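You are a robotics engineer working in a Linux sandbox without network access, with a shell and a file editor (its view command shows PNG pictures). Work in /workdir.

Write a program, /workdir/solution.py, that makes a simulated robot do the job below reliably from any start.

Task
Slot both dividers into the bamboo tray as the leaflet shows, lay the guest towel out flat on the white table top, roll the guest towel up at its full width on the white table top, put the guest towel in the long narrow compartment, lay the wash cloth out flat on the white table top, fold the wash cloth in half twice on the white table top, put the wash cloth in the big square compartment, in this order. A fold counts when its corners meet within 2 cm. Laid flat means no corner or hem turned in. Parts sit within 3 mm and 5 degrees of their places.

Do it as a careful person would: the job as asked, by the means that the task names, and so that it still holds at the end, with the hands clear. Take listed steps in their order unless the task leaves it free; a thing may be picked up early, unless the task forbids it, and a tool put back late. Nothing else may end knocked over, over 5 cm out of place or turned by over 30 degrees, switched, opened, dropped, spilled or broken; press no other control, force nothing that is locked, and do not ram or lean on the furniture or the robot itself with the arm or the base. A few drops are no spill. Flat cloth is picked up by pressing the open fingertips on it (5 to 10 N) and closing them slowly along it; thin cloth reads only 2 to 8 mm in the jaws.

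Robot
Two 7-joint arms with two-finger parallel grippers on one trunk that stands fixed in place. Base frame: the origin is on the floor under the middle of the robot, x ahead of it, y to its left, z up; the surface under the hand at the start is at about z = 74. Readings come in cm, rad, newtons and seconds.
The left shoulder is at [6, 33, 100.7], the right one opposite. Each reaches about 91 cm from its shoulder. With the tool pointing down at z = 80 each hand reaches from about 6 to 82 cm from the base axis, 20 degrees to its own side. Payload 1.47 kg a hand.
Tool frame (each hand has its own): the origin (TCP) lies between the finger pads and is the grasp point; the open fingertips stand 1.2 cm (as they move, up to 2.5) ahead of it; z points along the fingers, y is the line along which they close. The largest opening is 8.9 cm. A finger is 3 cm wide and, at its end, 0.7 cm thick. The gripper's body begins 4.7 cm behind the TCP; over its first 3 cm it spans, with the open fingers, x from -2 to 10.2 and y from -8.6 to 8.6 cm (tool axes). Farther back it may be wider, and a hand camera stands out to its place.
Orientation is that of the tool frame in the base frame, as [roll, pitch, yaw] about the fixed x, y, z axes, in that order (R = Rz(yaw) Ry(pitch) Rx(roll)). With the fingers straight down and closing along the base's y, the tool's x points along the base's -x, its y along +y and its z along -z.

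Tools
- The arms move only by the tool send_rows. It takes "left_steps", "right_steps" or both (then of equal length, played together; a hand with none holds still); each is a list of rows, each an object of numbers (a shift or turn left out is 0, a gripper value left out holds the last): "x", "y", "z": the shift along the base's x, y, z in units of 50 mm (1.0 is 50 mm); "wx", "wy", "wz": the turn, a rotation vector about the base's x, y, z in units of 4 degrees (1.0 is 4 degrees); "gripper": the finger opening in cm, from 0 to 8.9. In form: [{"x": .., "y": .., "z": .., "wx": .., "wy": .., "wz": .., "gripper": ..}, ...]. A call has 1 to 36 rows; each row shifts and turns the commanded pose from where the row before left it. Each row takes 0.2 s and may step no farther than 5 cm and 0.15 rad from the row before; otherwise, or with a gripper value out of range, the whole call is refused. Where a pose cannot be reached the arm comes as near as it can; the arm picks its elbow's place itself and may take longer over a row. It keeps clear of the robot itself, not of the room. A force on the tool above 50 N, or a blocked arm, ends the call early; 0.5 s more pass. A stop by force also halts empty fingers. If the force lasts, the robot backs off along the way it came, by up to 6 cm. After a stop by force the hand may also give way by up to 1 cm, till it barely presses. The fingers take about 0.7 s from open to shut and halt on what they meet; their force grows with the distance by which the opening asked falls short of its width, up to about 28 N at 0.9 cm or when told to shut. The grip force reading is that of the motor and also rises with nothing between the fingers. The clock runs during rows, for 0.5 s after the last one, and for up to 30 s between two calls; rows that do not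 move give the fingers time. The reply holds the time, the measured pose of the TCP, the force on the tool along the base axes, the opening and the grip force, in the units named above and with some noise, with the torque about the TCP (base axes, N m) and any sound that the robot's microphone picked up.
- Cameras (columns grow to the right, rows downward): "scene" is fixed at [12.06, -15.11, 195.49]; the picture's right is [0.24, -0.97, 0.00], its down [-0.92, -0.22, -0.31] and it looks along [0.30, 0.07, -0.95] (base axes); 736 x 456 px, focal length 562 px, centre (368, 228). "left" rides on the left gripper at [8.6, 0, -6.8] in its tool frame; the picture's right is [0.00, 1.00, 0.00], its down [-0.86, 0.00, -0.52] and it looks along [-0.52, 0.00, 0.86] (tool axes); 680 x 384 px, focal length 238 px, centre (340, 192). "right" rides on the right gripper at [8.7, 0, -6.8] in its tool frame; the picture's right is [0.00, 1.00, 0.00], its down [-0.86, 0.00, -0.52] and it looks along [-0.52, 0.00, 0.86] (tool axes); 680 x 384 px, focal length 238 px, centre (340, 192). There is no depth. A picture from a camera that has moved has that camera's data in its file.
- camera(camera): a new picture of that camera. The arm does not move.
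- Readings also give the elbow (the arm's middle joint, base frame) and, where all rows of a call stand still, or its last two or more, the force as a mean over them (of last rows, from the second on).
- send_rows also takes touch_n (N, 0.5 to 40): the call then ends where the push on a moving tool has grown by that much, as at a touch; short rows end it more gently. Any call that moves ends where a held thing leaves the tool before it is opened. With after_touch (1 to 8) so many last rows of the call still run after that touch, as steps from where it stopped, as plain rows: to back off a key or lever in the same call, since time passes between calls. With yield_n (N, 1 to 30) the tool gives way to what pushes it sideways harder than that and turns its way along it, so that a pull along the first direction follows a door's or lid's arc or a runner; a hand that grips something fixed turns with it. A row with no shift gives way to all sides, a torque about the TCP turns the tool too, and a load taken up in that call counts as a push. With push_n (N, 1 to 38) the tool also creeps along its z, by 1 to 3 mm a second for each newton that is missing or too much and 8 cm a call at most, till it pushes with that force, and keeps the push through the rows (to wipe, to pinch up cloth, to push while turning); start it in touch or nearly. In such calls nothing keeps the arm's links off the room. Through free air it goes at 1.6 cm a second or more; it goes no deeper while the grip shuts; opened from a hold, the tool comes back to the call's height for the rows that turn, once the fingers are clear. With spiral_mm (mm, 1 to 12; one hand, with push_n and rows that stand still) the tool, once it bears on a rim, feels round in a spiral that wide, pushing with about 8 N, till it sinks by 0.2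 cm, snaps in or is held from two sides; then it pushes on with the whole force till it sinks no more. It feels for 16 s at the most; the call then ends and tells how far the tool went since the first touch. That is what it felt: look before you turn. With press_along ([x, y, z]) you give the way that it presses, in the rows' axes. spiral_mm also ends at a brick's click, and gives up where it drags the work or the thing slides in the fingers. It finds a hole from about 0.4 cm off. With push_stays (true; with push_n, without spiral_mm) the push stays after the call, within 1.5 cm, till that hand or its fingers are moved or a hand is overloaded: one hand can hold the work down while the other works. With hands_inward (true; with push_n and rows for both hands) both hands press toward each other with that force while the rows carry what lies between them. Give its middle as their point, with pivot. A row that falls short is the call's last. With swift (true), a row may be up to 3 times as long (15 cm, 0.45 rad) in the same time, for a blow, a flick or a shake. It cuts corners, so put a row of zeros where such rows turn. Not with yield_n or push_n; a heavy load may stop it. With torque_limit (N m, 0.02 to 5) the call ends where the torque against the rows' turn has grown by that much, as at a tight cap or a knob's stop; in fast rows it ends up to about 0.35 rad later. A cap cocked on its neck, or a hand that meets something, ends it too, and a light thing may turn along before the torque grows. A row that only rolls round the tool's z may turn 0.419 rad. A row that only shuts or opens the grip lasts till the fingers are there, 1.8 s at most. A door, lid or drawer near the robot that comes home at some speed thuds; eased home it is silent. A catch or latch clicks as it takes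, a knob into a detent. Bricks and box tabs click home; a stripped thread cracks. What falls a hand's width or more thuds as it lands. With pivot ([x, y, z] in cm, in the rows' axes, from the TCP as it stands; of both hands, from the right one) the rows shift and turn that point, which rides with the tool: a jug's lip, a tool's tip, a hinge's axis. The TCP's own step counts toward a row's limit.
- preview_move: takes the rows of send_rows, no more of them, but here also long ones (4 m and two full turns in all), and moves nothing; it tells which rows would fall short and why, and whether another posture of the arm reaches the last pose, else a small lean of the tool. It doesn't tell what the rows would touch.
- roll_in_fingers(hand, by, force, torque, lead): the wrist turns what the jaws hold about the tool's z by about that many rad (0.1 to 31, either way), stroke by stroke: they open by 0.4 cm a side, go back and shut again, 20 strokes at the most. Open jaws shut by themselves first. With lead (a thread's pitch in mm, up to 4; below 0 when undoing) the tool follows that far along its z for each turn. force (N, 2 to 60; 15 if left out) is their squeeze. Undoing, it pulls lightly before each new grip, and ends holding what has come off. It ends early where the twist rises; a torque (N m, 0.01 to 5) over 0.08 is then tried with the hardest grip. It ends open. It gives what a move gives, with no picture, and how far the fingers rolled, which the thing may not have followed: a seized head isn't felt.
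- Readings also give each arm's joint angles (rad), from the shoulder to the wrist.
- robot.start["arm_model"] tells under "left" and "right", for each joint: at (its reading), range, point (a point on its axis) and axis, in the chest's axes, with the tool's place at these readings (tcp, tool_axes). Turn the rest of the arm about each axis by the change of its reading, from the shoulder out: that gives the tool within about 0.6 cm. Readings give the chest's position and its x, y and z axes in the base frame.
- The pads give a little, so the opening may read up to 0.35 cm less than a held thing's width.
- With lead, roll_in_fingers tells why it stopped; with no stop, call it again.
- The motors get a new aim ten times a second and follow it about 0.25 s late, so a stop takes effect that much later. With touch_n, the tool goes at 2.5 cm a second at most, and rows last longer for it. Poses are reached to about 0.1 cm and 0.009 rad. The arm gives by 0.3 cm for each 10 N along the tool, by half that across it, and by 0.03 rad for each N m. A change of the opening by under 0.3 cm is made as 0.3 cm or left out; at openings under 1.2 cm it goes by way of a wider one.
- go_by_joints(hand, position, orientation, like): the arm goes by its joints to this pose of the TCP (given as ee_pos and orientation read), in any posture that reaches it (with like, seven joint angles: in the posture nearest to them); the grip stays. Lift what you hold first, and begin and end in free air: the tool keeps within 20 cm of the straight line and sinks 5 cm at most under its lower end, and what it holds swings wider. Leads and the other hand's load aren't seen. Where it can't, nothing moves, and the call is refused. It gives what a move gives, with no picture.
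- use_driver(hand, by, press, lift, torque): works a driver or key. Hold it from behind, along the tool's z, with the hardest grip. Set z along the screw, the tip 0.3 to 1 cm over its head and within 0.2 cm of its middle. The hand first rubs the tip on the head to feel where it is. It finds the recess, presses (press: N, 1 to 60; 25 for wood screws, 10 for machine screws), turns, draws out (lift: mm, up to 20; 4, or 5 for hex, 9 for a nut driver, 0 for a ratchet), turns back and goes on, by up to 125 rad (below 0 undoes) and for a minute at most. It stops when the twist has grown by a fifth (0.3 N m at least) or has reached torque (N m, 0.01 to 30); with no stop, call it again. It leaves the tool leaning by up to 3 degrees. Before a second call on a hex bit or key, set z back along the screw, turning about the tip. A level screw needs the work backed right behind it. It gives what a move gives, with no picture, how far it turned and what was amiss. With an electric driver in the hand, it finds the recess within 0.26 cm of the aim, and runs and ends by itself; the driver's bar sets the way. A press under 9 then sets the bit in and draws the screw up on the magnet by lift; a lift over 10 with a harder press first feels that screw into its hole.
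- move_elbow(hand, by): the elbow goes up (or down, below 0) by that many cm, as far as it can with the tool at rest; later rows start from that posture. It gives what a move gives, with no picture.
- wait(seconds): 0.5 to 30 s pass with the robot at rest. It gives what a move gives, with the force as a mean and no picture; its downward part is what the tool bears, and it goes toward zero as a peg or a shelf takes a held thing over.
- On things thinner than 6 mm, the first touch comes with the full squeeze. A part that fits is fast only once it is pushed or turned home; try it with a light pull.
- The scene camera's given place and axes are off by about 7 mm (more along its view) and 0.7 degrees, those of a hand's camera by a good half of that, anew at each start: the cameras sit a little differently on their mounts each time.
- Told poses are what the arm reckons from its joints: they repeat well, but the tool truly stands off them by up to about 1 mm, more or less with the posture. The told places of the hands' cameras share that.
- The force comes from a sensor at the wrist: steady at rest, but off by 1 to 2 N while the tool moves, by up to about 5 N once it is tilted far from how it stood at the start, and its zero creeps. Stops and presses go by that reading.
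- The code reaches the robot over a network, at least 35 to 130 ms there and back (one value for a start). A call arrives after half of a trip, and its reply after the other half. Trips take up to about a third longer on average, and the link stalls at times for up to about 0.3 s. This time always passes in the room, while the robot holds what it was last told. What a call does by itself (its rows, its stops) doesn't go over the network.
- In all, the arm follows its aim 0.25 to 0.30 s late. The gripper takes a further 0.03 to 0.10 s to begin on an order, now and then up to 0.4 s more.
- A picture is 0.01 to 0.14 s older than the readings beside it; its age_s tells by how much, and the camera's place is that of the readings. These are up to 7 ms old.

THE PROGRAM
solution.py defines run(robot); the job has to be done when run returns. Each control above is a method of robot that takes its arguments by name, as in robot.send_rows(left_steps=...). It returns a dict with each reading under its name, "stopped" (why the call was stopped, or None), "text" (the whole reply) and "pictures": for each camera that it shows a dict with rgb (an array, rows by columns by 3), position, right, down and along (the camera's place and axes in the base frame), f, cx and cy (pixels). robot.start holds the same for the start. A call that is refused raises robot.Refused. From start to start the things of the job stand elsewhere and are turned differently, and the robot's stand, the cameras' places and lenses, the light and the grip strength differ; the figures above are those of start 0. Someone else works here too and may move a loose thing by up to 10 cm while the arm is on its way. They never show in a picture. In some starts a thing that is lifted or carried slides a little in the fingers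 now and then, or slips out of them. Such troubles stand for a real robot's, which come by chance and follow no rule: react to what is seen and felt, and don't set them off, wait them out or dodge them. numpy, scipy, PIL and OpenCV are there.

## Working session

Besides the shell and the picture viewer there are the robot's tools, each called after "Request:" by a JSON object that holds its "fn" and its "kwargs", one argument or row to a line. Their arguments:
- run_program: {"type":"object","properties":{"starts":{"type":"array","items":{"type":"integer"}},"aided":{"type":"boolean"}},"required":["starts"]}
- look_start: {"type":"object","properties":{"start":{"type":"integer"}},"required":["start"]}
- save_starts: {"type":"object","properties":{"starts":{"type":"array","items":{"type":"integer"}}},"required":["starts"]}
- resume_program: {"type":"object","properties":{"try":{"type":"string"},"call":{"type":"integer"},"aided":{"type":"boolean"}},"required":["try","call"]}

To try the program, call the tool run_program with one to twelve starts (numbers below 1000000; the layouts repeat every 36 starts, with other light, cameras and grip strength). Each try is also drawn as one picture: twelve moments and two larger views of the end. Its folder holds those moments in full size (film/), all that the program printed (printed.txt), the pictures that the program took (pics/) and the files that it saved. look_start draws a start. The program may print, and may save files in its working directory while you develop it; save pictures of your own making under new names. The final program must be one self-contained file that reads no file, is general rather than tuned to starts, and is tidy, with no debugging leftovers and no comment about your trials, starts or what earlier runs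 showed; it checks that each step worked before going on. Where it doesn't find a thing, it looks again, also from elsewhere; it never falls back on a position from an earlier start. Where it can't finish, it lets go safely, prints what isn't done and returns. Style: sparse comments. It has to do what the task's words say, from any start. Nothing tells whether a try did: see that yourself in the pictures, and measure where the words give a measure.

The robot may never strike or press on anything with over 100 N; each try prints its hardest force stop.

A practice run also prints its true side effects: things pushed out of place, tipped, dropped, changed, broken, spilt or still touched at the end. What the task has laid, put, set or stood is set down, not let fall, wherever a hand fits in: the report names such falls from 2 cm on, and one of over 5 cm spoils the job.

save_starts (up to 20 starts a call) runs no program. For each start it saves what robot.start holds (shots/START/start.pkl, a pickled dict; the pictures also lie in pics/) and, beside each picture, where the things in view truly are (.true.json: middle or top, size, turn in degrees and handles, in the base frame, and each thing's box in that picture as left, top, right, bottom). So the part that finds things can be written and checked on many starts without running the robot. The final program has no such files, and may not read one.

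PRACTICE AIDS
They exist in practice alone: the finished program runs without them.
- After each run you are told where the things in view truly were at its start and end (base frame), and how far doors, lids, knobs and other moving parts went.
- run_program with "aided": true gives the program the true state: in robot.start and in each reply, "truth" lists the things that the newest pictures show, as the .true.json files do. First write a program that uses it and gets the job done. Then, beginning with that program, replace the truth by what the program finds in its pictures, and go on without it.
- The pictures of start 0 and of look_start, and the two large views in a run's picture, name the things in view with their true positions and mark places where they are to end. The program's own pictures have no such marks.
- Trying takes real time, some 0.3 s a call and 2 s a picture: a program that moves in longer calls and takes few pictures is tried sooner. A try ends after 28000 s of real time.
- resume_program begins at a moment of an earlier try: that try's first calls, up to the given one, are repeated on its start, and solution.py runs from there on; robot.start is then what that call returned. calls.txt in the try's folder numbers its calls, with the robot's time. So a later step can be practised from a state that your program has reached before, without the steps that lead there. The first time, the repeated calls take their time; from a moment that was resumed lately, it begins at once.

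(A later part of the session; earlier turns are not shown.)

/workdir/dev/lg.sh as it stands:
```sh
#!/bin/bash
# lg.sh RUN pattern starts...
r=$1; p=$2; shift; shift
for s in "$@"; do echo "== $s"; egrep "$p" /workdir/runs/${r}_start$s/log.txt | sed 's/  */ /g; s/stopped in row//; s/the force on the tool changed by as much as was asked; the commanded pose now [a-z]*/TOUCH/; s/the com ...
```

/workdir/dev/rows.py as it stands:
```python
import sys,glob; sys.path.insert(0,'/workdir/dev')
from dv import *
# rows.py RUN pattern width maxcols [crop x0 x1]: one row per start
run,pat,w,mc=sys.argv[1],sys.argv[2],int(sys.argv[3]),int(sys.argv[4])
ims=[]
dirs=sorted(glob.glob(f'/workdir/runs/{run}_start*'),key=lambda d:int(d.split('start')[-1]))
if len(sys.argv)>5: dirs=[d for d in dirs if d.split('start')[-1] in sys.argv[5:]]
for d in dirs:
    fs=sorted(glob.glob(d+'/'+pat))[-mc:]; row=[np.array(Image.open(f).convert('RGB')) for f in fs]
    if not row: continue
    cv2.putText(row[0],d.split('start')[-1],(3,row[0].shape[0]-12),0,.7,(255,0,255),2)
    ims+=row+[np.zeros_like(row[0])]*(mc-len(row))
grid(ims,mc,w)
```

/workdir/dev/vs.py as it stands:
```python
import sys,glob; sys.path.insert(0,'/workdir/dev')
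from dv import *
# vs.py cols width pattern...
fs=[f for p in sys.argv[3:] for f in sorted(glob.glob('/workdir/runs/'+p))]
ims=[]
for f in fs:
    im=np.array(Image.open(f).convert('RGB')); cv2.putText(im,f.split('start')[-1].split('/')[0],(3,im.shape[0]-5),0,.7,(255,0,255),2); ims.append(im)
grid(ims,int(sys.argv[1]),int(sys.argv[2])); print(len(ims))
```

Request:
{"fn": "run_program", "kwargs": {
  "starts": [28,1,30,15,11,9,26,20,2,18,5,33],
  "aided": true
}}

```text
start 28: the program ran to its end; ended at 631 s after 266 calls; force stops 0; side effects: none; picture: runs/057_start28/film.png
truly, at the start (base frame, cm): bamboo tray middle [59.2, -64.4, 76.2], turned -89.0 degrees; long divider middle [68.7, -29.4, 76.9], turned -93.0 degrees; short divider middle [64.1, -29.1, 76.9], turned -93.0 degrees; guest towel middle [47.0, 15.9, 76.1], its own corners [[36.2, 11.0, 74.5], [50.2, 5.6, 77.1], [59.4, 7.1, 74.7], [40.1, 19.5, 76.4]], 28% lying open; white table top top [69.0, -20.0, 74.0], turned -90.0 degrees; long narrow compartment top [59.0, -54.4, 74.6], turned -89.0 degrees; wash cloth middle [76.2, 13.7, 75.9], its own corners [[86.8, 5.0, 74.3], [77.9, 16.0, 74.2], [74.1, 24.6, 74.3], [68.1, 5.5, 74.8]], 33% lying open; big square compartment top [52.8, -69.6, 74.6], turned -89.0 degrees
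truly, at the end (base frame, cm): bamboo tray middle [59.2, -64.4, 76.2], turned -89.0 degrees; long divider middle [68.7, -29.4, 76.9], turned -93.0 degrees; short divider middle [64.1, -29.1, 76.9], turned -93.0 degrees; guest towel middle [76.4, 38.6, 75.7], its own corners [[59.0, 30.9, 74.5], [83.6, 28.8, 76.2], [85.5, 30.7, 74.3], [69.6, 39.3, 77.4]], 39% lying open; white table top top [69.0, -20.0, 74.0], turned -90.0 degrees; long narrow compartment top [59.0, -54.4, 74.6], turned -89.0 degrees; wash cloth middle [50.0, 5.4, 75.6], its own corners [[57.1, -2.0, 74.7], [50.9, -1.8, 74.3], [55.3, 1.8, 76.2], [41.6, -2.3, 74.7]], 32% lying open; big square compartment top [52.8, -69.6, 74.6], turned -89.0 degrees; divider rack middle [66.5, -30.0, 74.9], turned -93.0 degrees

start 1: the program ran to its end; ended at 629 s after 233 calls; force stops 0; side effects: none; picture: runs/057_start1/film.png
truly, at the start (base frame, cm): bamboo tray middle [58.3, -48.7, 76.2], turned -2.0 degrees; long divider middle [71.5, -9.7, 76.9], turned -68.0 degrees; short divider middle [67.3, -11.4, 76.9], turned -68.0 degrees; guest towel middle [52.1, 16.9, 76.2], its own corners [[41.8, 11.4, 74.4], [54.3, 6.8, 77.1], [65.0, 8.3, 74.9], [43.2, 19.4, 78.3]], 28% lying open; white table top top [74.0, -15.0, 74.0], turned -90.0 degrees; long narrow compartment top [48.3, -48.4, 74.6], turned -2.0 degrees; wash cloth middle [84.6, 14.7, 75.9], its own corners [[87.4, 1.5, 74.3], [87.5, 15.5, 74.2], [90.4, 24.0, 74.3], [73.0, 12.7, 74.8]], 33% lying open; big square compartment top [63.2, -55.4, 74.6], turned -2.0 degrees; divider rack middle [69.9, -11.1, 74.9], turned -68.0 degrees
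truly, at the end (base frame, cm): bamboo tray middle [58.3, -48.7, 76.2], turned -2.0 degrees; long divider middle [71.5, -9.7, 76.9], turned -68.0 degrees; short divider middle [67.3, -11.4, 76.9], turned -68.0 degrees; guest towel middle [79.3, 44.2, 75.4], its own corners [[66.1, 30.0, 74.3], [87.7, 36.9, 77.4], [95.0, 43.6, 74.9], [70.7, 41.3, 76.3]], 43% lying open; white table top top [74.0, -15.0, 74.0], turned -90.0 degrees; long narrow compartment top [48.3, -48.4, 74.6], turned -2.0 degrees; wash cloth middle [55.0, 21.1, 74.4], its own corners [[41.7, 8.0, 74.3], [68.7, 7.4, 74.8], [68.3, 35.0, 75.3], [41.1, 34.6, 74.3]], 100% lying open; big square compartment top [63.2, -55.4, 74.6], turned -2.0 degrees; divider rack middle [69.9, -11.1, 74.9], turned -68.0 degrees

start 30: the program ran to its end; ended at 621 s after 271 calls; force stops 0; side effects: none; picture: runs/057_start30/film.png
truly, at the start (base frame, cm): bamboo tray middle [48.7, -39.0, 76.2], turned -3.0 degrees; long divider middle [60.9, 0.1, 76.9], turned -73.0 degrees; short divider middle [56.5, -1.2, 76.9], turned -73.0 degrees; guest towel middle [42.6, 32.6, 76.2], its own corners [[32.2, 27.8, 74.5], [42.6, 22.9, 76.1], [55.3, 23.5, 74.8], [33.8, 35.0, 78.4]], 28% lying open; white table top top [64.0, -5.0, 74.0], turned -90.0 degrees; wash cloth middle [75.0, 27.3, 75.9], its own corners [[79.4, 14.5, 74.3], [77.4, 28.5, 74.2], [77.8, 37.9, 74.3], [64.4, 23.6, 74.8]], 32% lying open; big square compartment top [53.4, -45.8, 74.6], turned -3.0 degrees; divider rack middle [59.1, -1.2, 74.9], turned -73.0 degrees; leaflet middle [84.3, -45.2, 87.3], turned -87.0 degrees
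truly, at the end (base frame, cm): bamboo tray middle [48.7, -39.0, 76.2], turned -3.0 degrees; long divider middle [60.9, 0.1, 76.9], turned -73.0 degrees; short divider middle [56.5, -1.2, 76.9], turned -73.0 degrees; guest towel middle [78.6, 53.3, 75.7], its own corners [[72.7, 41.2, 74.5], [82.1, 43.9, 76.8], [91.9, 48.2, 74.7], [68.5, 53.9, 77.5]], 32% lying open; white table top top [64.0, -5.0, 74.0], turned -90.0 degrees; long narrow compartment top [38.6, -38.6, 74.6], turned -3.0 degrees; wash cloth middle [62.6, 28.4, 75.3], its own corners [[60.1, 11.0, 74.6], [55.2, 25.6, 74.3], [66.6, 45.1, 75.8], [61.5, 25.3, 76.1]], 39% lying open; big square compartment top [53.4, -45.8, 74.6], turned -3.0 degrees; divider rack middle [59.1, -1.2, 74.9], turned -73.0 degrees

start 15: the program ran to its end; ended at 646 s after 271 calls; force stops 0; side effects: none; picture: runs/057_start15/film.png
truly, at the start (base frame, cm): bamboo tray middle [49.8, -34.6, 76.2], turned -9.0 degrees; long divider middle [75.4, -0.2, 76.9], turned -80.0 degrees; short divider middle [70.9, -0.9, 76.9], turned -80.0 degrees; guest towel middle [42.2, 45.5, 76.2], its own corners [[31.0, 41.8, 74.4], [45.3, 35.6, 76.8], [54.6, 35.1, 74.6], [33.8, 48.6, 78.9]], 29% lying open; white table top top [64.0, 5.0, 74.0], turned -90.0 degrees; long narrow compartment top [39.9, -33.1, 74.6], turned -9.0 degrees; wash cloth middle [74.1, 36.8, 76.0], its own corners [[76.8, 23.7, 74.3], [76.7, 37.3, 74.3], [79.1, 45.8, 74.5], [62.2, 35.3, 74.8]], 32% lying open; big square compartment top [53.8, -41.8, 74.6], turned -9.0 degrees; divider rack middle [73.4, -1.3, 74.9], turned -80.0 degrees
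truly, at the end (base frame, cm): bamboo tray middle [49.8, -34.6, 76.2], turned -9.0 degrees; long divider middle [75.4, -0.2, 76.9], turned -80.0 degrees; short divider middle [70.9, -0.9, 76.9], turned -80.0 degrees; guest towel middle [79.3, 64.0, 75.5], its own corners [[62.2, 54.9, 74.5], [87.7, 56.2, 76.0], [94.1, 57.8, 74.5], [70.7, 65.1, 77.1]], 44% lying open; white table top top [64.0, 5.0, 74.0], turned -90.0 degrees; long narrow compartment top [39.9, -33.1, 74.6], turned -9.0 degrees; wash cloth middle [45.5, 27.4, 75.2], its own corners [[51.5, 20.9, 75.8], [51.7, 20.7, 75.0], [52.4, 20.6, 74.3], [51.3, 22.1, 76.2]], 28% lying open; big square compartment top [53.8, -41.8, 74.6], turned -9.0 degrees; divider rack middle [73.4, -1.3, 74.9], turned -80.0 degrees

start 11: the program ran to its end; ended at 655 s after 290 calls; force stops 0; side effects: none; picture: runs/057_start11/film.png
truly, at the start (base frame, cm): bamboo tray middle [61.2, -52.5, 76.2], turned 94.0 degrees; long divider middle [70.1, -10.4, 76.9], turned -79.0 degrees; short divider middle [65.6, -11.3, 76.9], turned -79.0 degrees; guest towel middle [51.5, 28.1, 76.1], its own corners [[41.0, 23.6, 74.5], [53.7, 18.3, 77.5], [64.3, 19.2, 74.8], [43.7, 32.6, 76.6]], 28% lying open; white table top top [74.0, -5.0, 74.0], turned -90.0 degrees; long narrow compartment top [61.9, -62.6, 74.6], turned 94.0 degrees; wash cloth middle [82.6, 22.9, 76.0], its own corners [[89.6, 11.5, 74.3], [85.2, 24.9, 74.2], [84.2, 33.2, 74.7], [72.6, 18.7, 74.8]], 30% lying open; big square compartment top [67.4, -47.1, 74.6], turned 94.0 degrees; divider rack middle [68.2, -11.6, 74.9], turned -79.0 degrees
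truly, at the end (base frame, cm): bamboo tray middle [61.2, -52.5, 76.2], turned 94.0 degrees; long divider middle [70.2, -11.0, 76.9], turned -78.0 degrees; short divider middle [65.6, -11.3, 76.9], turned -79.0 degrees; guest towel middle [78.8, 54.1, 75.9], its own corners [[73.2, 41.8, 74.6], [84.8, 45.7, 77.2], [92.5, 48.9, 74.6], [69.4, 55.5, 75.6]], 30% lying open; white table top top [74.0, -5.0, 74.0], turned -90.0 degrees; long narrow compartment top [61.9, -62.6, 74.6], turned 94.0 degrees; wash cloth middle [58.7, 21.4, 74.3], its own corners [[44.8, 7.7, 74.8], [72.1, 7.8, 75.4], [72.6, 35.1, 74.8], [45.3, 35.4, 74.3]], 100% lying open; big square compartment top [67.4, -47.1, 74.6], turned 94.0 degrees; divider rack middle [68.2, -11.6, 74.9], turned -79.0 degrees

start 9: the program ran to its end; ended at 621 s after 263 calls; force stops 0; side effects: none; picture: runs/057_start9/film.png
truly, at the start (base frame, cm): bamboo tray middle [58.7, -56.5, 76.2], turned -92.0 degrees; long divider middle [73.7, -20.2, 76.9], turned -103.0 degrees; short divider middle [69.2, -19.2, 76.9], turned -103.0 degrees; guest towel middle [51.4, 25.8, 76.2], its own corners [[40.2, 21.6, 74.5], [55.9, 18.2, 76.0], [64.3, 16.1, 74.5], [43.3, 29.0, 78.9]], 28% lying open; white table top top [74.0, -10.0, 74.0], turned -90.0 degrees; long narrow compartment top [59.0, -46.5, 74.6], turned -92.0 degrees; wash cloth middle [78.6, 20.5, 76.1], its own corners [[87.7, 11.1, 74.3], [80.4, 22.7, 74.3], [78.5, 30.2, 74.9], [71.7, 14.7, 74.8]], 28% lying open; big square compartment top [52.0, -61.4, 74.6], turned -92.0 degrees; divider rack middle [71.5, -20.4, 74.9], turned -103.0 degrees
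truly, at the end (base frame, cm): bamboo tray middle [58.7, -56.5, 76.2], turned -92.0 degrees; long divider middle [73.7, -20.2, 76.9], turned -103.0 degrees; short divider middle [69.2, -19.2, 76.9], turned -103.0 degrees; guest towel middle [78.4, 48.8, 75.8], its own corners [[69.5, 37.8, 74.6], [82.6, 41.6, 77.6], [89.8, 39.1, 74.5], [70.3, 53.3, 78.8]], 31% lying open; white table top top [74.0, -10.0, 74.0], turned -90.0 degrees; long narrow compartment top [59.0, -46.5, 74.6], turned -92.0 degrees; wash cloth middle [51.0, -60.4, 76.1], its own corners [[54.4, -66.1, 76.0], [55.6, -66.7, 75.7], [55.5, -67.2, 75.0], [58.0, -63.8, 77.9]], 25% lying open; big square compartment top [52.0, -61.4, 74.6], turned -92.0 degrees

start 26: the program ran to its end; ended at 433 s after 195 calls; force stops 0; side effects: none; picture: runs/057_start26/film.png
truly, at the start (base frame, cm): bamboo tray middle [58.8, -41.8, 76.2], turned -6.0 degrees; long divider middle [85.6, 0.7, 76.5], turned -80.0 degrees; short divider middle [68.0, 0.3, 76.9], turned -114.0 degrees; guest towel middle [47.7, 35.3, 76.2], its own corners [[36.5, 32.6, 74.5], [47.0, 25.0, 77.1], [58.9, 24.5, 74.7], [39.0, 38.6, 78.8]], 28% lying open; white table top top [69.0, 0.0, 74.0], turned -90.0 degrees; long narrow compartment top [48.8, -40.8, 74.6], turned -6.0 degrees; wash cloth middle [75.1, 29.0, 76.1], its own corners [[82.5, 17.8, 74.3], [77.5, 31.2, 74.2], [75.8, 39.5, 74.7], [67.6, 24.5, 74.8]], 30% lying open; big square compartment top [63.2, -48.8, 74.6], turned -6.0 degrees; divider rack middle [70.0, -1.4, 74.9], turned -114.0 degrees
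truly, at the end (base frame, cm): bamboo tray middle [58.8, -41.8, 76.2], turned -6.0 degrees; long divider middle [85.6, 0.7, 76.5], turned -80.0 degrees; short divider middle [68.0, 0.3, 76.9], turned -114.0 degrees; guest towel middle [49.5, 36.0, 75.5], its own corners [[39.6, 36.1, 74.3], [61.7, 39.7, 74.7], [45.1, 32.9, 74.3], [39.9, 25.9, 74.3]], 32% lying open; white table top top [69.0, 0.0, 74.0], turned -90.0 degrees; long narrow compartment top [48.8, -40.8, 74.6], turned -6.0 degrees; wash cloth middle [80.3, 60.8, 75.7], its own corners [[93.8, 62.4, 74.3], [80.6, 63.6, 74.3], [70.8, 66.8, 74.3], [81.8, 48.7, 74.8]], 35% lying open; big square compartment top [63.2, -48.8, 74.6], turned -6.0 degrees; divider rack middle [70.0, -1.4, 74.9], turned -114.0 degrees

start 20: the program ran to its end; ended at 523 s after 207 calls; force stops 0; side effects: none; picture: runs/057_start20/film.png
truly, at the start (base frame, cm): bamboo tray middle [46.5, -47.4, 76.2], turned -90.0 degrees; long divider middle [59.9, -8.9, 76.9], turned -100.0 degrees; short divider middle [55.3, -8.1, 76.9], turned -100.0 degrees; guest towel middle [38.5, 25.0, 76.1], its own corners [[27.2, 20.9, 74.5], [42.8, 17.4, 76.2], [52.5, 15.8, 74.6], [30.2, 28.2, 78.7]], 29% lying open; white table top top [59.0, -10.0, 74.0], turned -90.0 degrees; long narrow compartment top [46.5, -37.3, 74.6], turned -90.0 degrees; wash cloth middle [65.6, 24.9, 76.0], its own corners [[76.1, 16.9, 74.3], [67.1, 27.5, 74.2], [62.8, 35.9, 74.3], [58.8, 15.4, 74.8]], 33% lying open; big square compartment top [39.9, -52.4, 74.6], turned -90.0 degrees; divider rack middle [57.7, -9.3, 74.9], turned -100.0 degrees
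truly, at the end (base frame, cm): bamboo tray middle [46.5, -47.4, 76.2], turned -90.0 degrees; long divider middle [59.9, -8.9, 76.9], turned -100.0 degrees; short divider middle [55.3, -8.1, 76.9], turned -100.0 degrees; guest towel middle [46.7, -37.8, 76.4], its own corners [[60.1, -38.3, 76.8], [33.7, -36.7, 76.2], [36.1, -32.8, 74.9], [58.3, -32.9, 76.5]], 22% lying open; white table top top [59.0, -10.0, 74.0], turned -90.0 degrees; long narrow compartment top [46.5, -37.3, 74.6], turned -90.0 degrees; wash cloth middle [73.9, 50.8, 75.7], its own corners [[87.3, 52.3, 74.3], [73.4, 54.2, 74.3], [65.4, 57.4, 74.9], [74.5, 38.5, 74.7]], 34% lying open; big square compartment top [39.9, -52.4, 74.6], turned -90.0 degrees; divider rack middle [57.7, -9.3, 74.9], turned -100.0 degrees

start 2: the program ran to its end; ended at 421 s after 173 calls; force stops 0; side effects: none; picture: runs/057_start2/film.png
truly, at the start (base frame, cm): bamboo tray middle [51.9, -58.6, 76.2], turned -5.0 degrees; long divider middle [60.6, -15.0, 76.9], turned -101.0 degrees; short divider middle [56.1, -14.1, 76.9], turned -101.0 degrees; guest towel middle [41.2, 18.2, 76.2], its own corners [[29.7, 14.0, 74.4], [41.5, 8.5, 77.5], [54.5, 8.5, 74.4], [33.2, 21.2, 78.9]], 28% lying open; white table top top [64.0, -15.0, 74.0], turned -90.0 degrees; long narrow compartment top [41.8, -57.8, 74.6], turned -5.0 degrees; wash cloth middle [73.5, 16.7, 76.0], its own corners [[84.4, 8.9, 74.3], [74.9, 19.2, 74.2], [70.6, 27.7, 74.3], [66.9, 7.1, 74.8]], 34% lying open; big square compartment top [56.4, -65.5, 74.6], turned -5.0 degrees; divider rack middle [58.4, -15.3, 74.9], turned -101.0 degrees
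truly, at the end (base frame, cm): bamboo tray middle [51.9, -58.6, 76.2], turned -5.0 degrees; long divider middle [60.6, -15.0, 76.9], turned -101.0 degrees; short divider middle [56.1, -14.1, 76.9], turned -101.0 degrees; guest towel middle [42.0, -58.2, 76.6], its own corners [[43.3, -71.4, 75.8], [45.4, -46.0, 75.7], [49.1, -46.7, 75.3], [45.6, -67.3, 74.9]], 21% lying open; wash cloth middle [79.3, 45.4, 75.7], its own corners [[93.1, 46.8, 74.3], [78.9, 48.6, 74.2], [70.1, 52.7, 74.6], [80.9, 33.8, 74.8]], 35% lying open; big square compartment top [56.4, -65.5, 74.6], turned -5.0 degrees

start 18: the program ran to its end; ended at 646 s after 241 calls; force stops 0; side effects: none; picture: runs/057_start18/film.png
truly, at the start (base frame, cm): bamboo tray middle [61.1, -45.3, 76.2], turned -6.0 degrees; long divider middle [73.3, -8.7, 76.9], turned -76.0 degrees; short divider middle [68.8, -9.8, 76.9], turned -76.0 degrees; guest towel middle [51.8, 32.5, 76.1], its own corners [[40.5, 29.1, 74.5], [50.9, 22.5, 76.7], [64.0, 22.5, 74.8], [43.1, 34.7, 78.0]], 29% lying open; white table top top [74.0, -5.0, 74.0], turned -90.0 degrees; long narrow compartment top [51.1, -44.2, 74.6], turned -6.0 degrees; wash cloth middle [83.3, 23.8, 76.0], its own corners [[86.3, 10.5, 74.3], [86.1, 24.5, 74.2], [88.7, 33.0, 74.4], [72.3, 22.2, 74.8]], 33% lying open; big square compartment top [65.4, -52.3, 74.6], turned -6.0 degrees; divider rack middle [71.4, -9.9, 74.9], turned -76.0 degrees
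truly, at the end (base frame, cm): bamboo tray middle [61.1, -45.3, 76.2], turned -6.0 degrees; long divider middle [73.3, -8.7, 76.9], turned -76.0 degrees; short divider middle [68.8, -9.8, 76.9], turned -76.0 degrees; guest towel middle [44.8, 25.5, 75.8], its own corners [[50.6, 12.2, 74.3], [51.3, 38.7, 74.3], [44.4, 38.5, 75.4], [43.4, 12.7, 77.0]], 26% lying open; white table top top [74.0, -5.0, 74.0], turned -90.0 degrees; long narrow compartment top [51.1, -44.2, 74.6], turned -6.0 degrees; wash cloth middle [78.3, 54.5, 75.2], its own corners [[64.6, 59.5, 74.7], [75.7, 43.4, 74.3], [77.7, 43.7, 74.5], [91.2, 62.8, 74.8]], 51% lying open; big square compartment top [65.4, -52.3, 74.6], turned -6.0 degrees

start 5: the program ran to its end; ended at 623 s after 232 calls; force stops 0; side effects: none; picture: runs/057_start5/film.png
truly, at the start (base frame, cm): bamboo tray middle [44.3, -43.4, 76.2], turned 87.0 degrees; long divider middle [60.7, -8.3, 76.9], turned -98.0 degrees; short divider middle [56.2, -7.7, 76.9], turned -98.0 degrees; guest towel middle [36.6, 28.4, 76.2], its own corners [[25.5, 24.4, 74.4], [39.5, 18.8, 77.1], [49.3, 18.1, 74.4], [27.7, 30.9, 78.6]], 29% lying open; white table top top [59.0, -10.0, 74.0], turned -90.0 degrees; long narrow compartment top [43.9, -53.4, 74.6], turned 87.0 degrees; wash cloth middle [65.3, 15.6, 76.1], its own corners [[75.6, 7.0, 74.3], [67.3, 18.0, 74.2], [64.4, 26.2, 74.3], [56.7, 7.7, 74.7]], 33% lying open; big square compartment top [51.0, -38.6, 74.6], turned 87.0 degrees; divider rack middle [58.6, -8.8, 74.9], turned -98.0 degrees
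truly, at the end (base frame, cm): bamboo tray middle [44.3, -43.4, 76.2], turned 87.0 degrees; long divider middle [60.7, -8.4, 76.9], turned -99.0 degrees; short divider middle [56.2, -7.7, 76.9], turned -99.0 degrees; guest towel middle [56.7, 29.4, 74.7], its own corners [[46.3, 9.1, 74.3], [62.9, 11.0, 76.2], [62.4, 48.5, 74.8], [45.4, 48.9, 74.3]], 67% lying open; white table top top [59.0, -10.0, 74.0], turned -90.0 degrees; long narrow compartment top [43.9, -53.4, 74.6], turned 87.0 degrees; wash cloth middle [73.9, 49.6, 75.6], its own corners [[81.9, 60.6, 74.9], [72.0, 51.9, 74.2], [62.9, 49.6, 74.5], [81.5, 39.3, 74.7]], 36% lying open; big square compartment top [51.0, -38.6, 74.6], turned 87.0 degrees; divider rack middle [58.5, -8.8, 74.9], turned -99.0 degrees

start 33: the program ran to its end; ended at 443 s after 187 calls; force stops 0; side effects: none; picture: runs/057_start33/film.png
truly, at the start (base frame, cm): bamboo tray middle [42.6, -19.8, 76.2], turned -177.0 degrees; long divider middle [67.1, -11.0, 76.9], turned -90.0 degrees; short divider middle [62.5, -11.0, 76.9], turned -90.0 degrees; guest towel middle [37.0, 33.7, 76.1], its own corners [[25.9, 30.4, 74.5], [39.1, 23.0, 77.0], [48.7, 23.4, 74.9], [28.3, 36.0, 78.6]], 29% lying open; white table top top [59.0, -5.0, 74.0], turned -90.0 degrees; long narrow compartment top [52.7, -19.2, 74.6], turned -177.0 degrees; wash cloth middle [63.7, 20.4, 76.0], its own corners [[69.4, 9.0, 74.3], [66.1, 21.7, 74.3], [66.6, 31.5, 74.3], [52.8, 15.7, 74.8]], 32% lying open; big square compartment top [37.2, -13.6, 74.6], turned -177.0 degrees; divider rack middle [65.0, -11.8, 74.9], turned -90.0 degrees
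truly, at the end (base frame, cm): bamboo tray middle [42.6, -19.8, 76.2], turned -177.0 degrees; long divider middle [67.1, -11.0, 76.9], turned -90.0 degrees; short divider middle [62.5, -11.0, 76.9], turned -90.0 degrees; guest towel middle [53.1, -18.9, 76.6], its own corners [[49.4, -6.0, 75.7], [52.7, -31.5, 75.6], [47.7, -31.6, 74.9], [48.7, -11.8, 75.2]], 21% lying open; white table top top [59.0, -5.0, 74.0], turned -90.0 degrees; long narrow compartment top [52.7, -19.2, 74.6], turned -177.0 degrees; wash cloth middle [74.3, 54.9, 75.6], its own corners [[85.6, 49.4, 74.7], [74.3, 58.3, 74.3], [61.9, 57.8, 74.3], [78.4, 43.9, 74.8]], 36% lying open; big square compartment top [37.2, -13.6, 74.6], turned -177.0 degrees; divider rack middle [65.0, -11.8, 74.9], turned -90.0 degrees; leaflet middle [79.8, -43.0, 87.3], turned -88.0 degrees
```

Request:
{"fn": "run_program", "kwargs": {
  "starts": [454],
  "aided": true
}}

```text
start 454: the program ran to its end; ended at 0 s after 0 calls; force stops 0; side effects: none; picture: runs/058_start454/film.png
truly, at the start (base frame, cm): bamboo tray middle [51.4, -50.9, 76.2], turned 3.0 degrees; long divider middle [77.6, -14.1, 76.5], turned 86.0 degrees; short divider middle [61.6, -17.9, 76.9], turned -112.0 degrees; guest towel middle [43.4, 24.2, 76.2], its own corners [[32.5, 20.1, 74.5], [42.8, 14.6, 76.3], [56.6, 14.9, 74.5], [34.7, 26.4, 79.3]], 28% lying open; white table top top [64.0, -15.0, 74.0], turned -90.0 degrees; long narrow compartment top [41.3, -51.4, 74.6], turned 3.0 degrees; wash cloth middle [71.6, 15.8, 75.9], its own corners [[78.6, 4.5, 74.3], [73.8, 17.3, 74.3], [71.9, 26.9, 74.3], [61.3, 10.7, 74.8]], 32% lying open; big square compartment top [56.8, -57.1, 74.6],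 turned 3.0 degrees; divider rack middle [63.6, -19.5, 74.9], turned -112.0 degrees
truly, at the end (base frame, cm): bamboo tray middle [51.4, -50.9, 76.2], turned 3.0 degrees; long divider middle [77.6, -14.1, 76.5], turned 86.0 degrees; short divider middle [61.6, -17.9, 76.9], turned -112.0 degrees; guest towel middle [43.4, 24.2, 76.2], its own corners [[32.5, 20.1, 74.5], [42.8, 14.6, 76.3], [56.6, 14.9, 74.5], [34.7, 26.4, 79.3]], 28% lying open; white table top top [64.0, -15.0, 74.0], turned -90.0 degrees; long narrow compartment top [41.3, -51.4, 74.6], turned 3.0 degrees; wash cloth middle [71.6, 15.8, 75.9], its own corners [[78.6, 4.5, 74.3], [73.8, 17.3, 74.3], [71.9, 26.9, 74.3], [61.3, 10.7, 74.8]], 32% lying open; big square compartment top [56.8, -57.1, 74.6], turned 3.0 degrees; divider rack middle [63.6, -19.5, 74.9], turned -112.0 degrees
```

```bash
cd /workdir; grep WALL runs/057_start28/log.txt runs/058_start454/log.txt; python3 dev/sm.py 057 | cut -c1-600; W=200 dev/lg.sh 057 'VARIANT|ERR|PEEL|EXC|FAIL|\] fold |folded|stowed' 28 1 30 15 11 9; python3 dev/rows.py 057 'p*.png' 220 7
```

```text
runs/057_start28/log.txt:[0 0s] WALL 02:04:33
runs/058_start454/log.txt:[0 0s] WALL 02:28:13
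== 1: lane(39.25,55,42.75,8.20) 1g.29 2g.37 3g.40 4g.41 park 5w.33 6w.42 W 7w.83 W 8w1.02 T 9w1.01 T 10w1.01 T 11w1.01 T 12w1.01 T 13w1.01 T 14w1.01 T 15w1.01 T 16w1.01 T
== 2: lane(29,54.25,37,4) 1w.33 2w.34 park 3g.28 W 4g.77 T 5g1.00 @163s [flat 6:29.9x27.7 F 7:25.6x27.7 A 8:16.5x28.8 B 9:14.9x28.6 A 10:8.8x29.3 B 11:8.6x29.0 in79.9 stow:False@421s
== 5: lane(24.50,60.25,37,10.30) 1w.33 2w.35 park 3g.29 W 4g.78 T 5g.99 T 6g1.00 @205s [flat 7:30.0x28.0 F 8:26.3x28.1 set_down 9g.67 T 10g1.01 T 11g1.01 LOST set_down 12g.26 set_down 13g.28 set_down 14g.28 W 15g.66 W 16g.87 W
== 9: lane(39,60.75,42.50,-0.80) 1g.28 2g.30 park 3w.29 4w.32 W 5w.83 T 6w.90 W 7w1.01 @240s [flat fold 8:13.8x28.1 ok(13.7x27.9 gap0.5) d0.4,0.7,26.8,27.1,27.4,27.7 fold 9:14.1x14.3 ok(14.0x13.8 gap0.8) d0.5,0.8,0.9,1.1,1.3,1.7 SLIPPED set_down 10w.27 W 11w.46 W 12w.72 W 13w.89 T 14w1.01 @522s [flat fold 15:13.9x28.2 ok(13.8x27.9 gap0.5) d0.2,0.4,27.4,27.5,27.7,27.8 fold 16:13.9x15.0 ok(14.7x13.6 gap1.5) d0.3,0.9,1.0,2.9,3.3,3.4 in[14.74,14.73],78.6 d0.5,1.3,1.6,3.8,4.2,4.3 stow:True@621s
== 11: lane(38.75,65,42.25,7.60) 1g.29 2g.31 park 3w.32 4w.37 5w.57 W 6w.84 T 7w1.01 @231s [flat fold 8:13.9x28.4 ok(13.8x28.1 gap0.7) d0.4,0.6,26.7,27.0,27.3,27.6 fold 9:14.7x19.7 NO(19.3x14.4 gap5.3) d0.1,0.3,0.3,16.1,16.1,16.3 set_down 10w.32 W 11w.33 W 12w.35 W 13w.34 W 14w.40 W 15w.35 W 16w.62 W
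== 15: lane(29,74.75,37,19.30) 1g.30 2g.34 3g.43 park 4w.32 5w.39 SLIPPED set_down 6w.50 W 7w.85 T 8w1.00 @258s [flat !r fold 9:14.0x28.2 ok(13.9x28.1 gap1.4) d0.2,2.1,26.1,26.3,27.5,27.7 fold 10:13.9x14.5 ok(14.2x13.6 gap0.8) d0.4,0.4,0.8,1.8,2.1,2.5 set_down 11w.29 W 12w.53 W 13w.73 W 14w.81 T 15w.90 W 16w1.01 @585s [flat fold 17:13.9x27.9 ok(13.8x27.7 gap0.7) d0.6,0.6,26.8,26.9,27.4,27.5 fold
== 18: lane(39.25,65.25,42.75,10.90) 1w.33 2w.45 3w.47 4w.48 park 5g.29 W 6g.67 7g.55 W 8g.41 W 9g.81 W 10g1.01 !r T 11g1.00 @389s [flat !r 12g.83 F 13:28.3x28.1 !r A 14:19.7x29.0 B 15:18.1x28.2 A 16:10.8x28.6 B 17:10.1x29.0 set_down
== 20: lane(23.75,59.50,37,10.30) 1w.31 2w.33 park 3g.29 W 4g.81 T 5g1.00 T 6g1.00 T 7g1.00 @257s [flat 8:31.4x27.9 F 9:25.8x27.7 A 10:16.8x29.1 B 11:17.2x28.6 A 12:10.2x29.2 B 13:10.0x29.1 in8.2,26.4],78.9 stow:True@523s
== 26: lane(33.50,71,37,20.20) 1w.30 2w.35 park 3g.28 SLIPPED set_down 4g.25 5g.26 6g.26 7g.26 8g.26 9g.26 10g.26 11g.27 12g.28 13g.28 14g.29 15g.29 16g.30 17g.31 18g.31
== 28: lane(33.25,50.25,37,-10.40) 1g.28 2g.40 park 3w.34 4w.41 5w.58 W 6w.81 T 7w.98 @251s [flat fold 8:13.8x28.0 ok(13.7x27.7 gap0.8) d0.4,0.7,26.3,26.5,26.9,27.1 fold 9:14.1x14.4 ok(14.0x13.8 gap0.8) d0.5,0.6,1.0,1.0,1.5,1.9 set_down 10w.31 11w.31 12w.31 13w.31 14w.31 15w.31 16w.31 17w.31 18w.31 19w.31 20w.31 21w.31
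== 30: lane(29,64,37,18.10) 1g.28 2g.29 3g.31 park 4w.32 5w.43 SLIPPED set_down 6w.45 W 7w.62 W 8w.54 9w.46 W 10w.93 T 11w1.00 @372s [flat fold 12:14.1x28.2 ok(14.0x28.0 gap0.5) d0.2,0.8,27.0,27.0,27.5,27.5 fold 13:14.5x15.1 ok(14.8x14.2 gap1.3) d0.8,0.9,1.3,2.2,2.8,3.5 set_down 14w.34 W 15w.30 16w.31 17w.36 W
== 33: lane(24,65.25,37,8.80) 1w.33 2w.36 park 3g.29 W 4g.79 T 5g1.00 @163s [flat 6:29.8x28.0 F 7:25.9x28.0 A 8:16.8x28.8 B 9:15.0x28.6 A 10:8.5x29.9 B 11:7.2x29.6 refind_tray in79.4 stow:False@442s
== 28
[0 0s] VARIANT {}
[123 282s] fold [0.55, 0.55]
[127 290s] folded True 13.7x27.7 gap0.8 [13.6, 13.6, 13.6]
[127 290s] ERR1 [-0.3 -0.2 1.6] [0.4 0.6 0.4]
[143 319s] fold [0.81]
[147 326s] folded True 14.0x13.8 gap0.8 [14.3, 13.7, 13.6]
[147 326s] ERR2 nl [0.1 -0.5 0.9] nr [0.5 0.4 0.4] fl [0.5 1.4 2.8] max 1.9
[154 345s] PEEL 3 2 0.35 0.35
[266 631s] FAILED time cap
== 1
[0 0s] VARIANT {'LEAN': -0.25}
[233 629s] FAILED time cap
== 30
[0 0s] VARIANT {'LEAN': 0.0}
[178 401s] fold [0.53, 0.53]
[182 409s] folded True 14.0x28.0 gap0.5 [14.0, 13.7, 13.8]
[182 409s] ERR1 [0.2 0. 1.4] [0.6 0.5 1.5]
[198 437s] fold [0.61]
[202 444s] folded True 14.8x14.2 gap1.3 [15.1, 14.4, 13.7]
[202 444s] ERR2 nl [0.3 -0.8 0.9] nr [0.6 0.5 0.4] fl [0.8 2.7 1.9] max 3.5
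[209 466s] PEEL 3 2 0.61 0.57
[271 621s] FAILED time cap
== 15
[0 0s] VARIANT {'BITE': 2.5}
[132 291s] fold [0.36, 0.32]
[138 304s] folded True 13.9x28.1 gap1.4 [13.1, 13.5, 13.7]
[138 304s] ERR1 [1.6 -1.3 0.9] [0. -0.2 1.7]
[154 330s] fold [0.41]
[158 338s] folded True 14.2x13.6 gap0.8 [14.3, 14.0, 13.6]
[158 338s] ERR2 nl [-0.4 0.1 1.5] nr [0.4 -0.1 1.3] fl [-1.6 1.4 2.2] max 2.5
[165 359s] PEEL 2.5 4 0.28 0.24
[259 613s] fold [0.41, 0.28]
[263 622s] folded True 13.8x27.7 gap0.7 [13.5, 13.6, 13.8]
[263 622s] ERR1 [0.1 -0.6 0.6] [-0.6 0.1 0.8]
[271 646s] fold [0.64]
[271 646s] FAILED time cap
== 11
[0 0s] VARIANT {'WAY': ((1.5, 2.2), (3, 5))}
[123 263s] fold [0.44, 0.44]
[127 271s] folded True 13.8x28.1 gap0.7 [13.5, 13.6, 13.6]
[127 271s] ERR1 [-0.2 0.6 1.] [0.3 0.3 0.7]
[143 298s] fold [1.37]
[147 305s] folded False 19.3x14.4 gap5.3 [19.5, 17.0, 14.6]
[147 305s] ERR2 nl [0.2 0.2 1.2] nr [0.3 0.1 0.6] fl [2.4 16.1 0.5] max 16.3
[154 327s] PEEL 2.5 4 0.0 0.0
[290 655s] FAILED time cap
== 9
[0 0s] VARIANT {'OPENING': 5.0, 'LEAN': -0.6}
[124 272s] fold [0.45, 0.39]
[128 280s] folded True 13.7x27.9 gap0.5 [13.6, 13.5, 13.5]
[128 280s] ERR1 [-0.3 -0.3 0.6] [-0.3 0.6 1.4]
[144 310s] fold [1.01]
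[148 317s] folded True 14.0x13.8 gap0.8 [14.1, 13.8, 13.4]
[148 317s] ERR2 nl [-0.8 -0.3 1.5] nr [-0.1 0.5 0.7] fl [-0.2 1.3 2.6] max 1.7
[153 334s] EXC  2 (left hand): the held thing left the tool; 
[235 550s] fold [0.48, 0.53]
[239 558s] folded True 13.8x27.9 gap0.5 [13.7, 13.7, 13.7]
[239 558s] ERR1 [-0.2 -0.1 1.3] [-0.2 0.3 1.7]
[247 584s] fold [0.45]
[251 592s] folded True 14.7x13.6 gap1.5 [14.8, 14.6, 13.9]
[251 592s] ERR2 nl [-0.8 0.5 2.5] nr [0.2 0.2 1.] fl [-0.4 3.4 2.1] max 3.4
[263 621s] stowed True
```

View /workdir/dev/a.png

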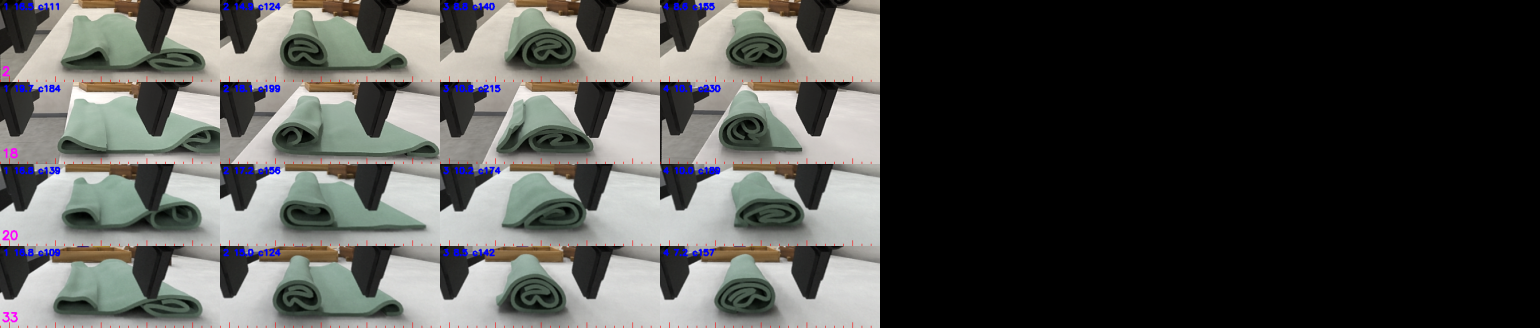

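```bash
cd /workdir; python3 dev/rows.py 057 'h*.png' 175 9 28 30 11 9 15
```

```text
(no output)
```

View /workdir/dev/a.png

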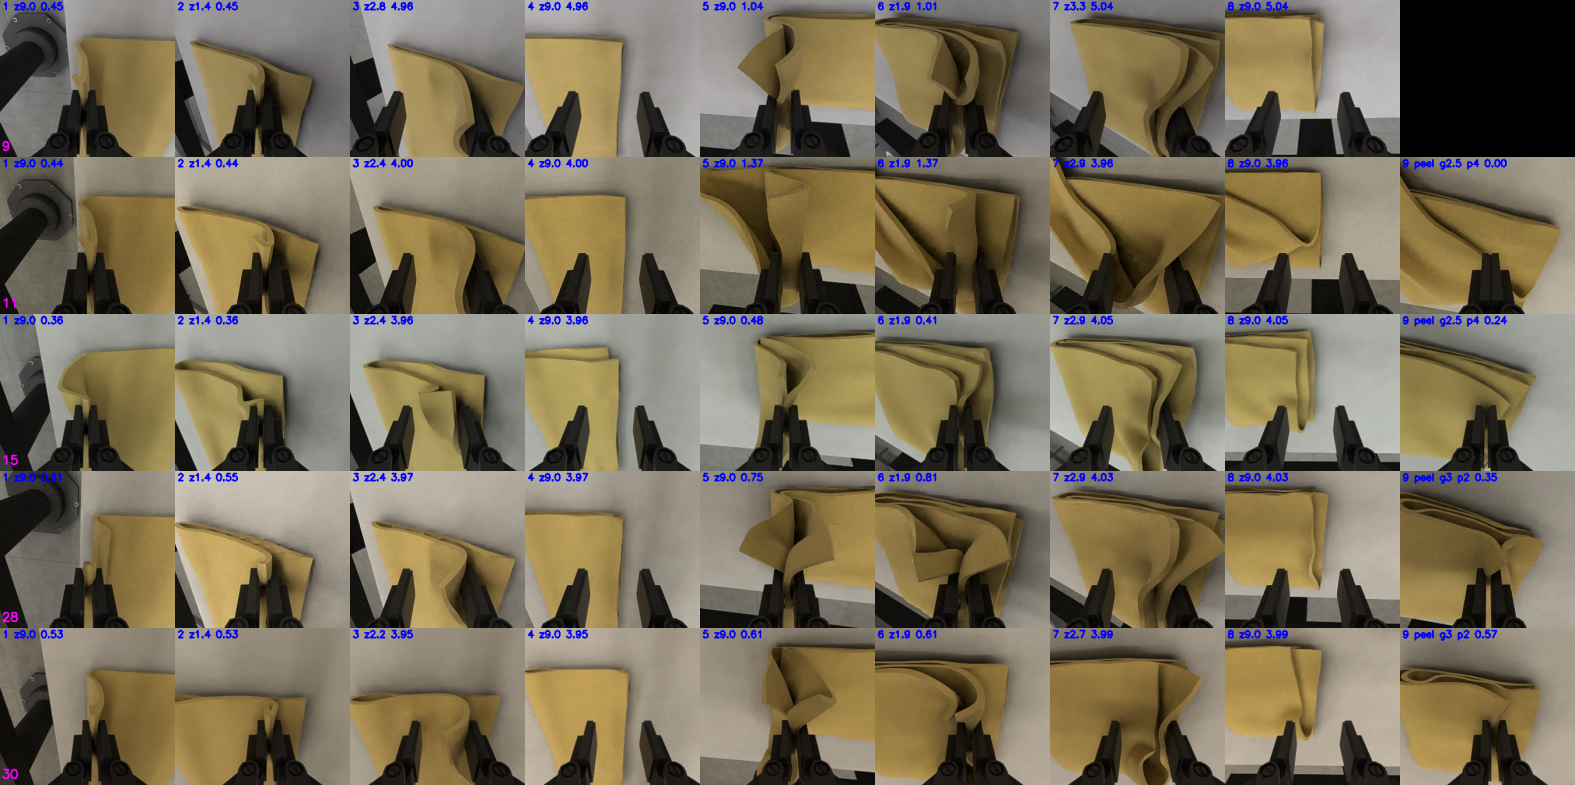

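```bash
cd /workdir; W=170 dev/lg.sh 057 'look|pinch|STOP|SLIP|LOST|lay' 28 | sed -n 24,34p; W=170 dev/lg.sh 057 'look|pinch|STOP|SLIP|LOST|lay' 26 | sed -n 4,14p;  W=170 dev/lg.sh 057 'look|pinch|STOP|SLIP|LOST|lay|EXC' 5 | sed -n 14,40p; python3 dev/vs.py 6 255 '057_start28/v1[01]*.png' '057_start26/v0[45]*.png' '057_start1/v1[01]*.png' '057_start11/v1[0-5]*.png' '057_start5/v0[89]*.png'  '057_start5/v1[1-4]*.png' '057_start18/v1[0-5]*.png'
```

```text
[180 411s] look 12 w a0.31 0.31 o[39.5 6.5] -5d 20.1x14.4 gap4.5 78.7
[183 422s] pinch [('l', 1.68, 0.0)]
[189 434s] look 13 w a0.31 0.31 o[39.3 6.3] -4d 20.2x14.5 gap4.6 78.6
[192 445s] pinch [('l', 1.65, 0.0)]
[198 458s] look 14 w a0.31 0.31 o[39.4 6.2] -3d 20.3x14.3 gap4.5 78.6
[201 468s] pinch [('l', 1.57, 0.01)]
[207 480s] look 15 w a0.31 0.32 o[39.2 5.4] 0d 20.2x14.4 gap4.2 78.6
[210 490s] pinch [('l', 1.57, 0.0)]
[216 502s] look 16 w a0.31 0.31 o[39.2 5.2] 1d 20.3x14.3 gap4.2 78.6
[219 513s] pinch [('l', 1.65, 0.0)]
[225 526s] look 17 w a0.31 0.32 o[39.1 5.4] 1d 20.4x14.3 gap4.3 78.6
[40 72s] look 2 w a0.35 0.35 o[70.3 61.6] -15d 21.7x17.4 gap7.1 78.9
[49 85s] look 3 g a0.28 0.28 o[39.6 40.4] -36d 23.4x16.5 gap6.0 79.7
[53 103s] pinch [('-', 0.8, 0.01), ('2@0.4', 0.84, 0.34)]
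[56 111s] SLIPPED  5 (right hand): the held thing left (([49.98, 53.91, 116.11]), 0.65) (([49.23, 23.39, 115.73]), 0.0)
[64 134s] look 4 g a0.25 0.26 o[36.8 32.9] 6d 26.5x12.7 gap4.6 81.6
[67 144s] pinch [('l', 1.56, 0.0)]
[73 155s] look 5 g a0.26 0.26 o[37.5 34.1] 6d 25.6x13.1 gap4.3 80.5
[76 165s] pinch [('l', 1.48, 0.0)]
[82 176s] look 6 g a0.26 0.26 o[38. 33.1] 9d 25.1x13.4 gap4.1 80.3
[85 186s] pinch [('l', 1.52, 0.01)]
[91 196s] look 7 g a0.26 0.26 o[38. 33.4] 8d 25.0x13.4 gap3.7 80.2
[91 205s] look 6 g a1.00 1.0 o[36. 24.] -4d 39.2x27.8 gap1.0 75.2
[95 220s] pinch [('l', 0.63, 0.1), ('r', 0.87, 0.1)]
[103 235s] look 7 g a0.77 0.77 o[45. 23.5] -4d 30.0x28.0 gap0.8 75.9
[112 264s] look 8 g a0.68 0.68 o[38.4 23.7] -4d 26.3x28.1 gap0.7 77.1
[115 272s] pinch [('l', 6.03, 0.01), ('r', 6.03, 0.01)]
[115 272s] EXC guest towel
[123 292s] look 9 g a0.67 0.68 o[38.4 23.8] -4d 26.2x28.0 gap0.8 77.1
[127 309s] pinch [('3@0.5', 0.48, 0.01), ('2@0.2', 0.72, 0.01)]
[132 325s] lay ('(22.84, True)', [0.45, 0.45])
[137 336s] look 10 g a1.01 1.0 o[36.5 24.5] -1d 39.8x27.8 gap0.7 74.9
[141 351s] pinch [('3@0.2', 0.6, 0.02), ('2@0.4', 0.51, 0.02)]
[146 366s] lay ('(22.77, True)', [0.6, 0.48])
[151 377s] look 11 g a1.01 1.0 o[36. 23.8] 0d 39.6x27.7 gap0.8 74.7
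[155 393s] pinch [('3@0.4', 1.56, 0.01), ('2@1.0', 0.57, 0.02)]
[158 399s] LOST guest towel ('left', 'right') [0.0, 0.51]
[168 427s] look 12 g a0.26 0.27 o[41. 33.8] -35d 22.9x16.7 gap8.8 79.9
[172 446s] pinch [('2@0.5', 0.0, 0.01), ('0@3.0', 0.72, 0.01)]
[182 472s] look 13 g a0.28 0.29 o[40.9 21.9] 28d 21.8x19.2 gap7.6 80.1
[186 488s] pinch [('2@0.6', 0.0, 0.01), ('-', 0.39, 0.41)]
[194 509s] look 14 g a0.28 0.28 o[40.5 34.4] -36d 24.1x16.4 gap8.4 79.4
[198 521s] pinch [('2@0.6', 0.36, 0.02), ('-', 0.84, 0.42)]
[203 538s] lay ('(38.98, False)', [0.36, 0.27])
[208 547s] look 15 g a0.66 0.66 o[44.2 30.2] 4d 20.2x39.9 gap5.2 76.7
[212 569s] pinch [('3@0.5', 0.69, 0.01), ('0@0.4', 0.72, 0.01)]
[217 582s] lay ('(35.60, False)', [0.69, 0.48])
[222 593s] look 16 g a0.87 0.86 o[43.6 31.3] -2d 24.3x39.7 gap1.0 78.6
[226 608s] pinch [('2@2.7', 1.35, 0.01), ('1@3.1', 0.72, 0.01)]
24
```

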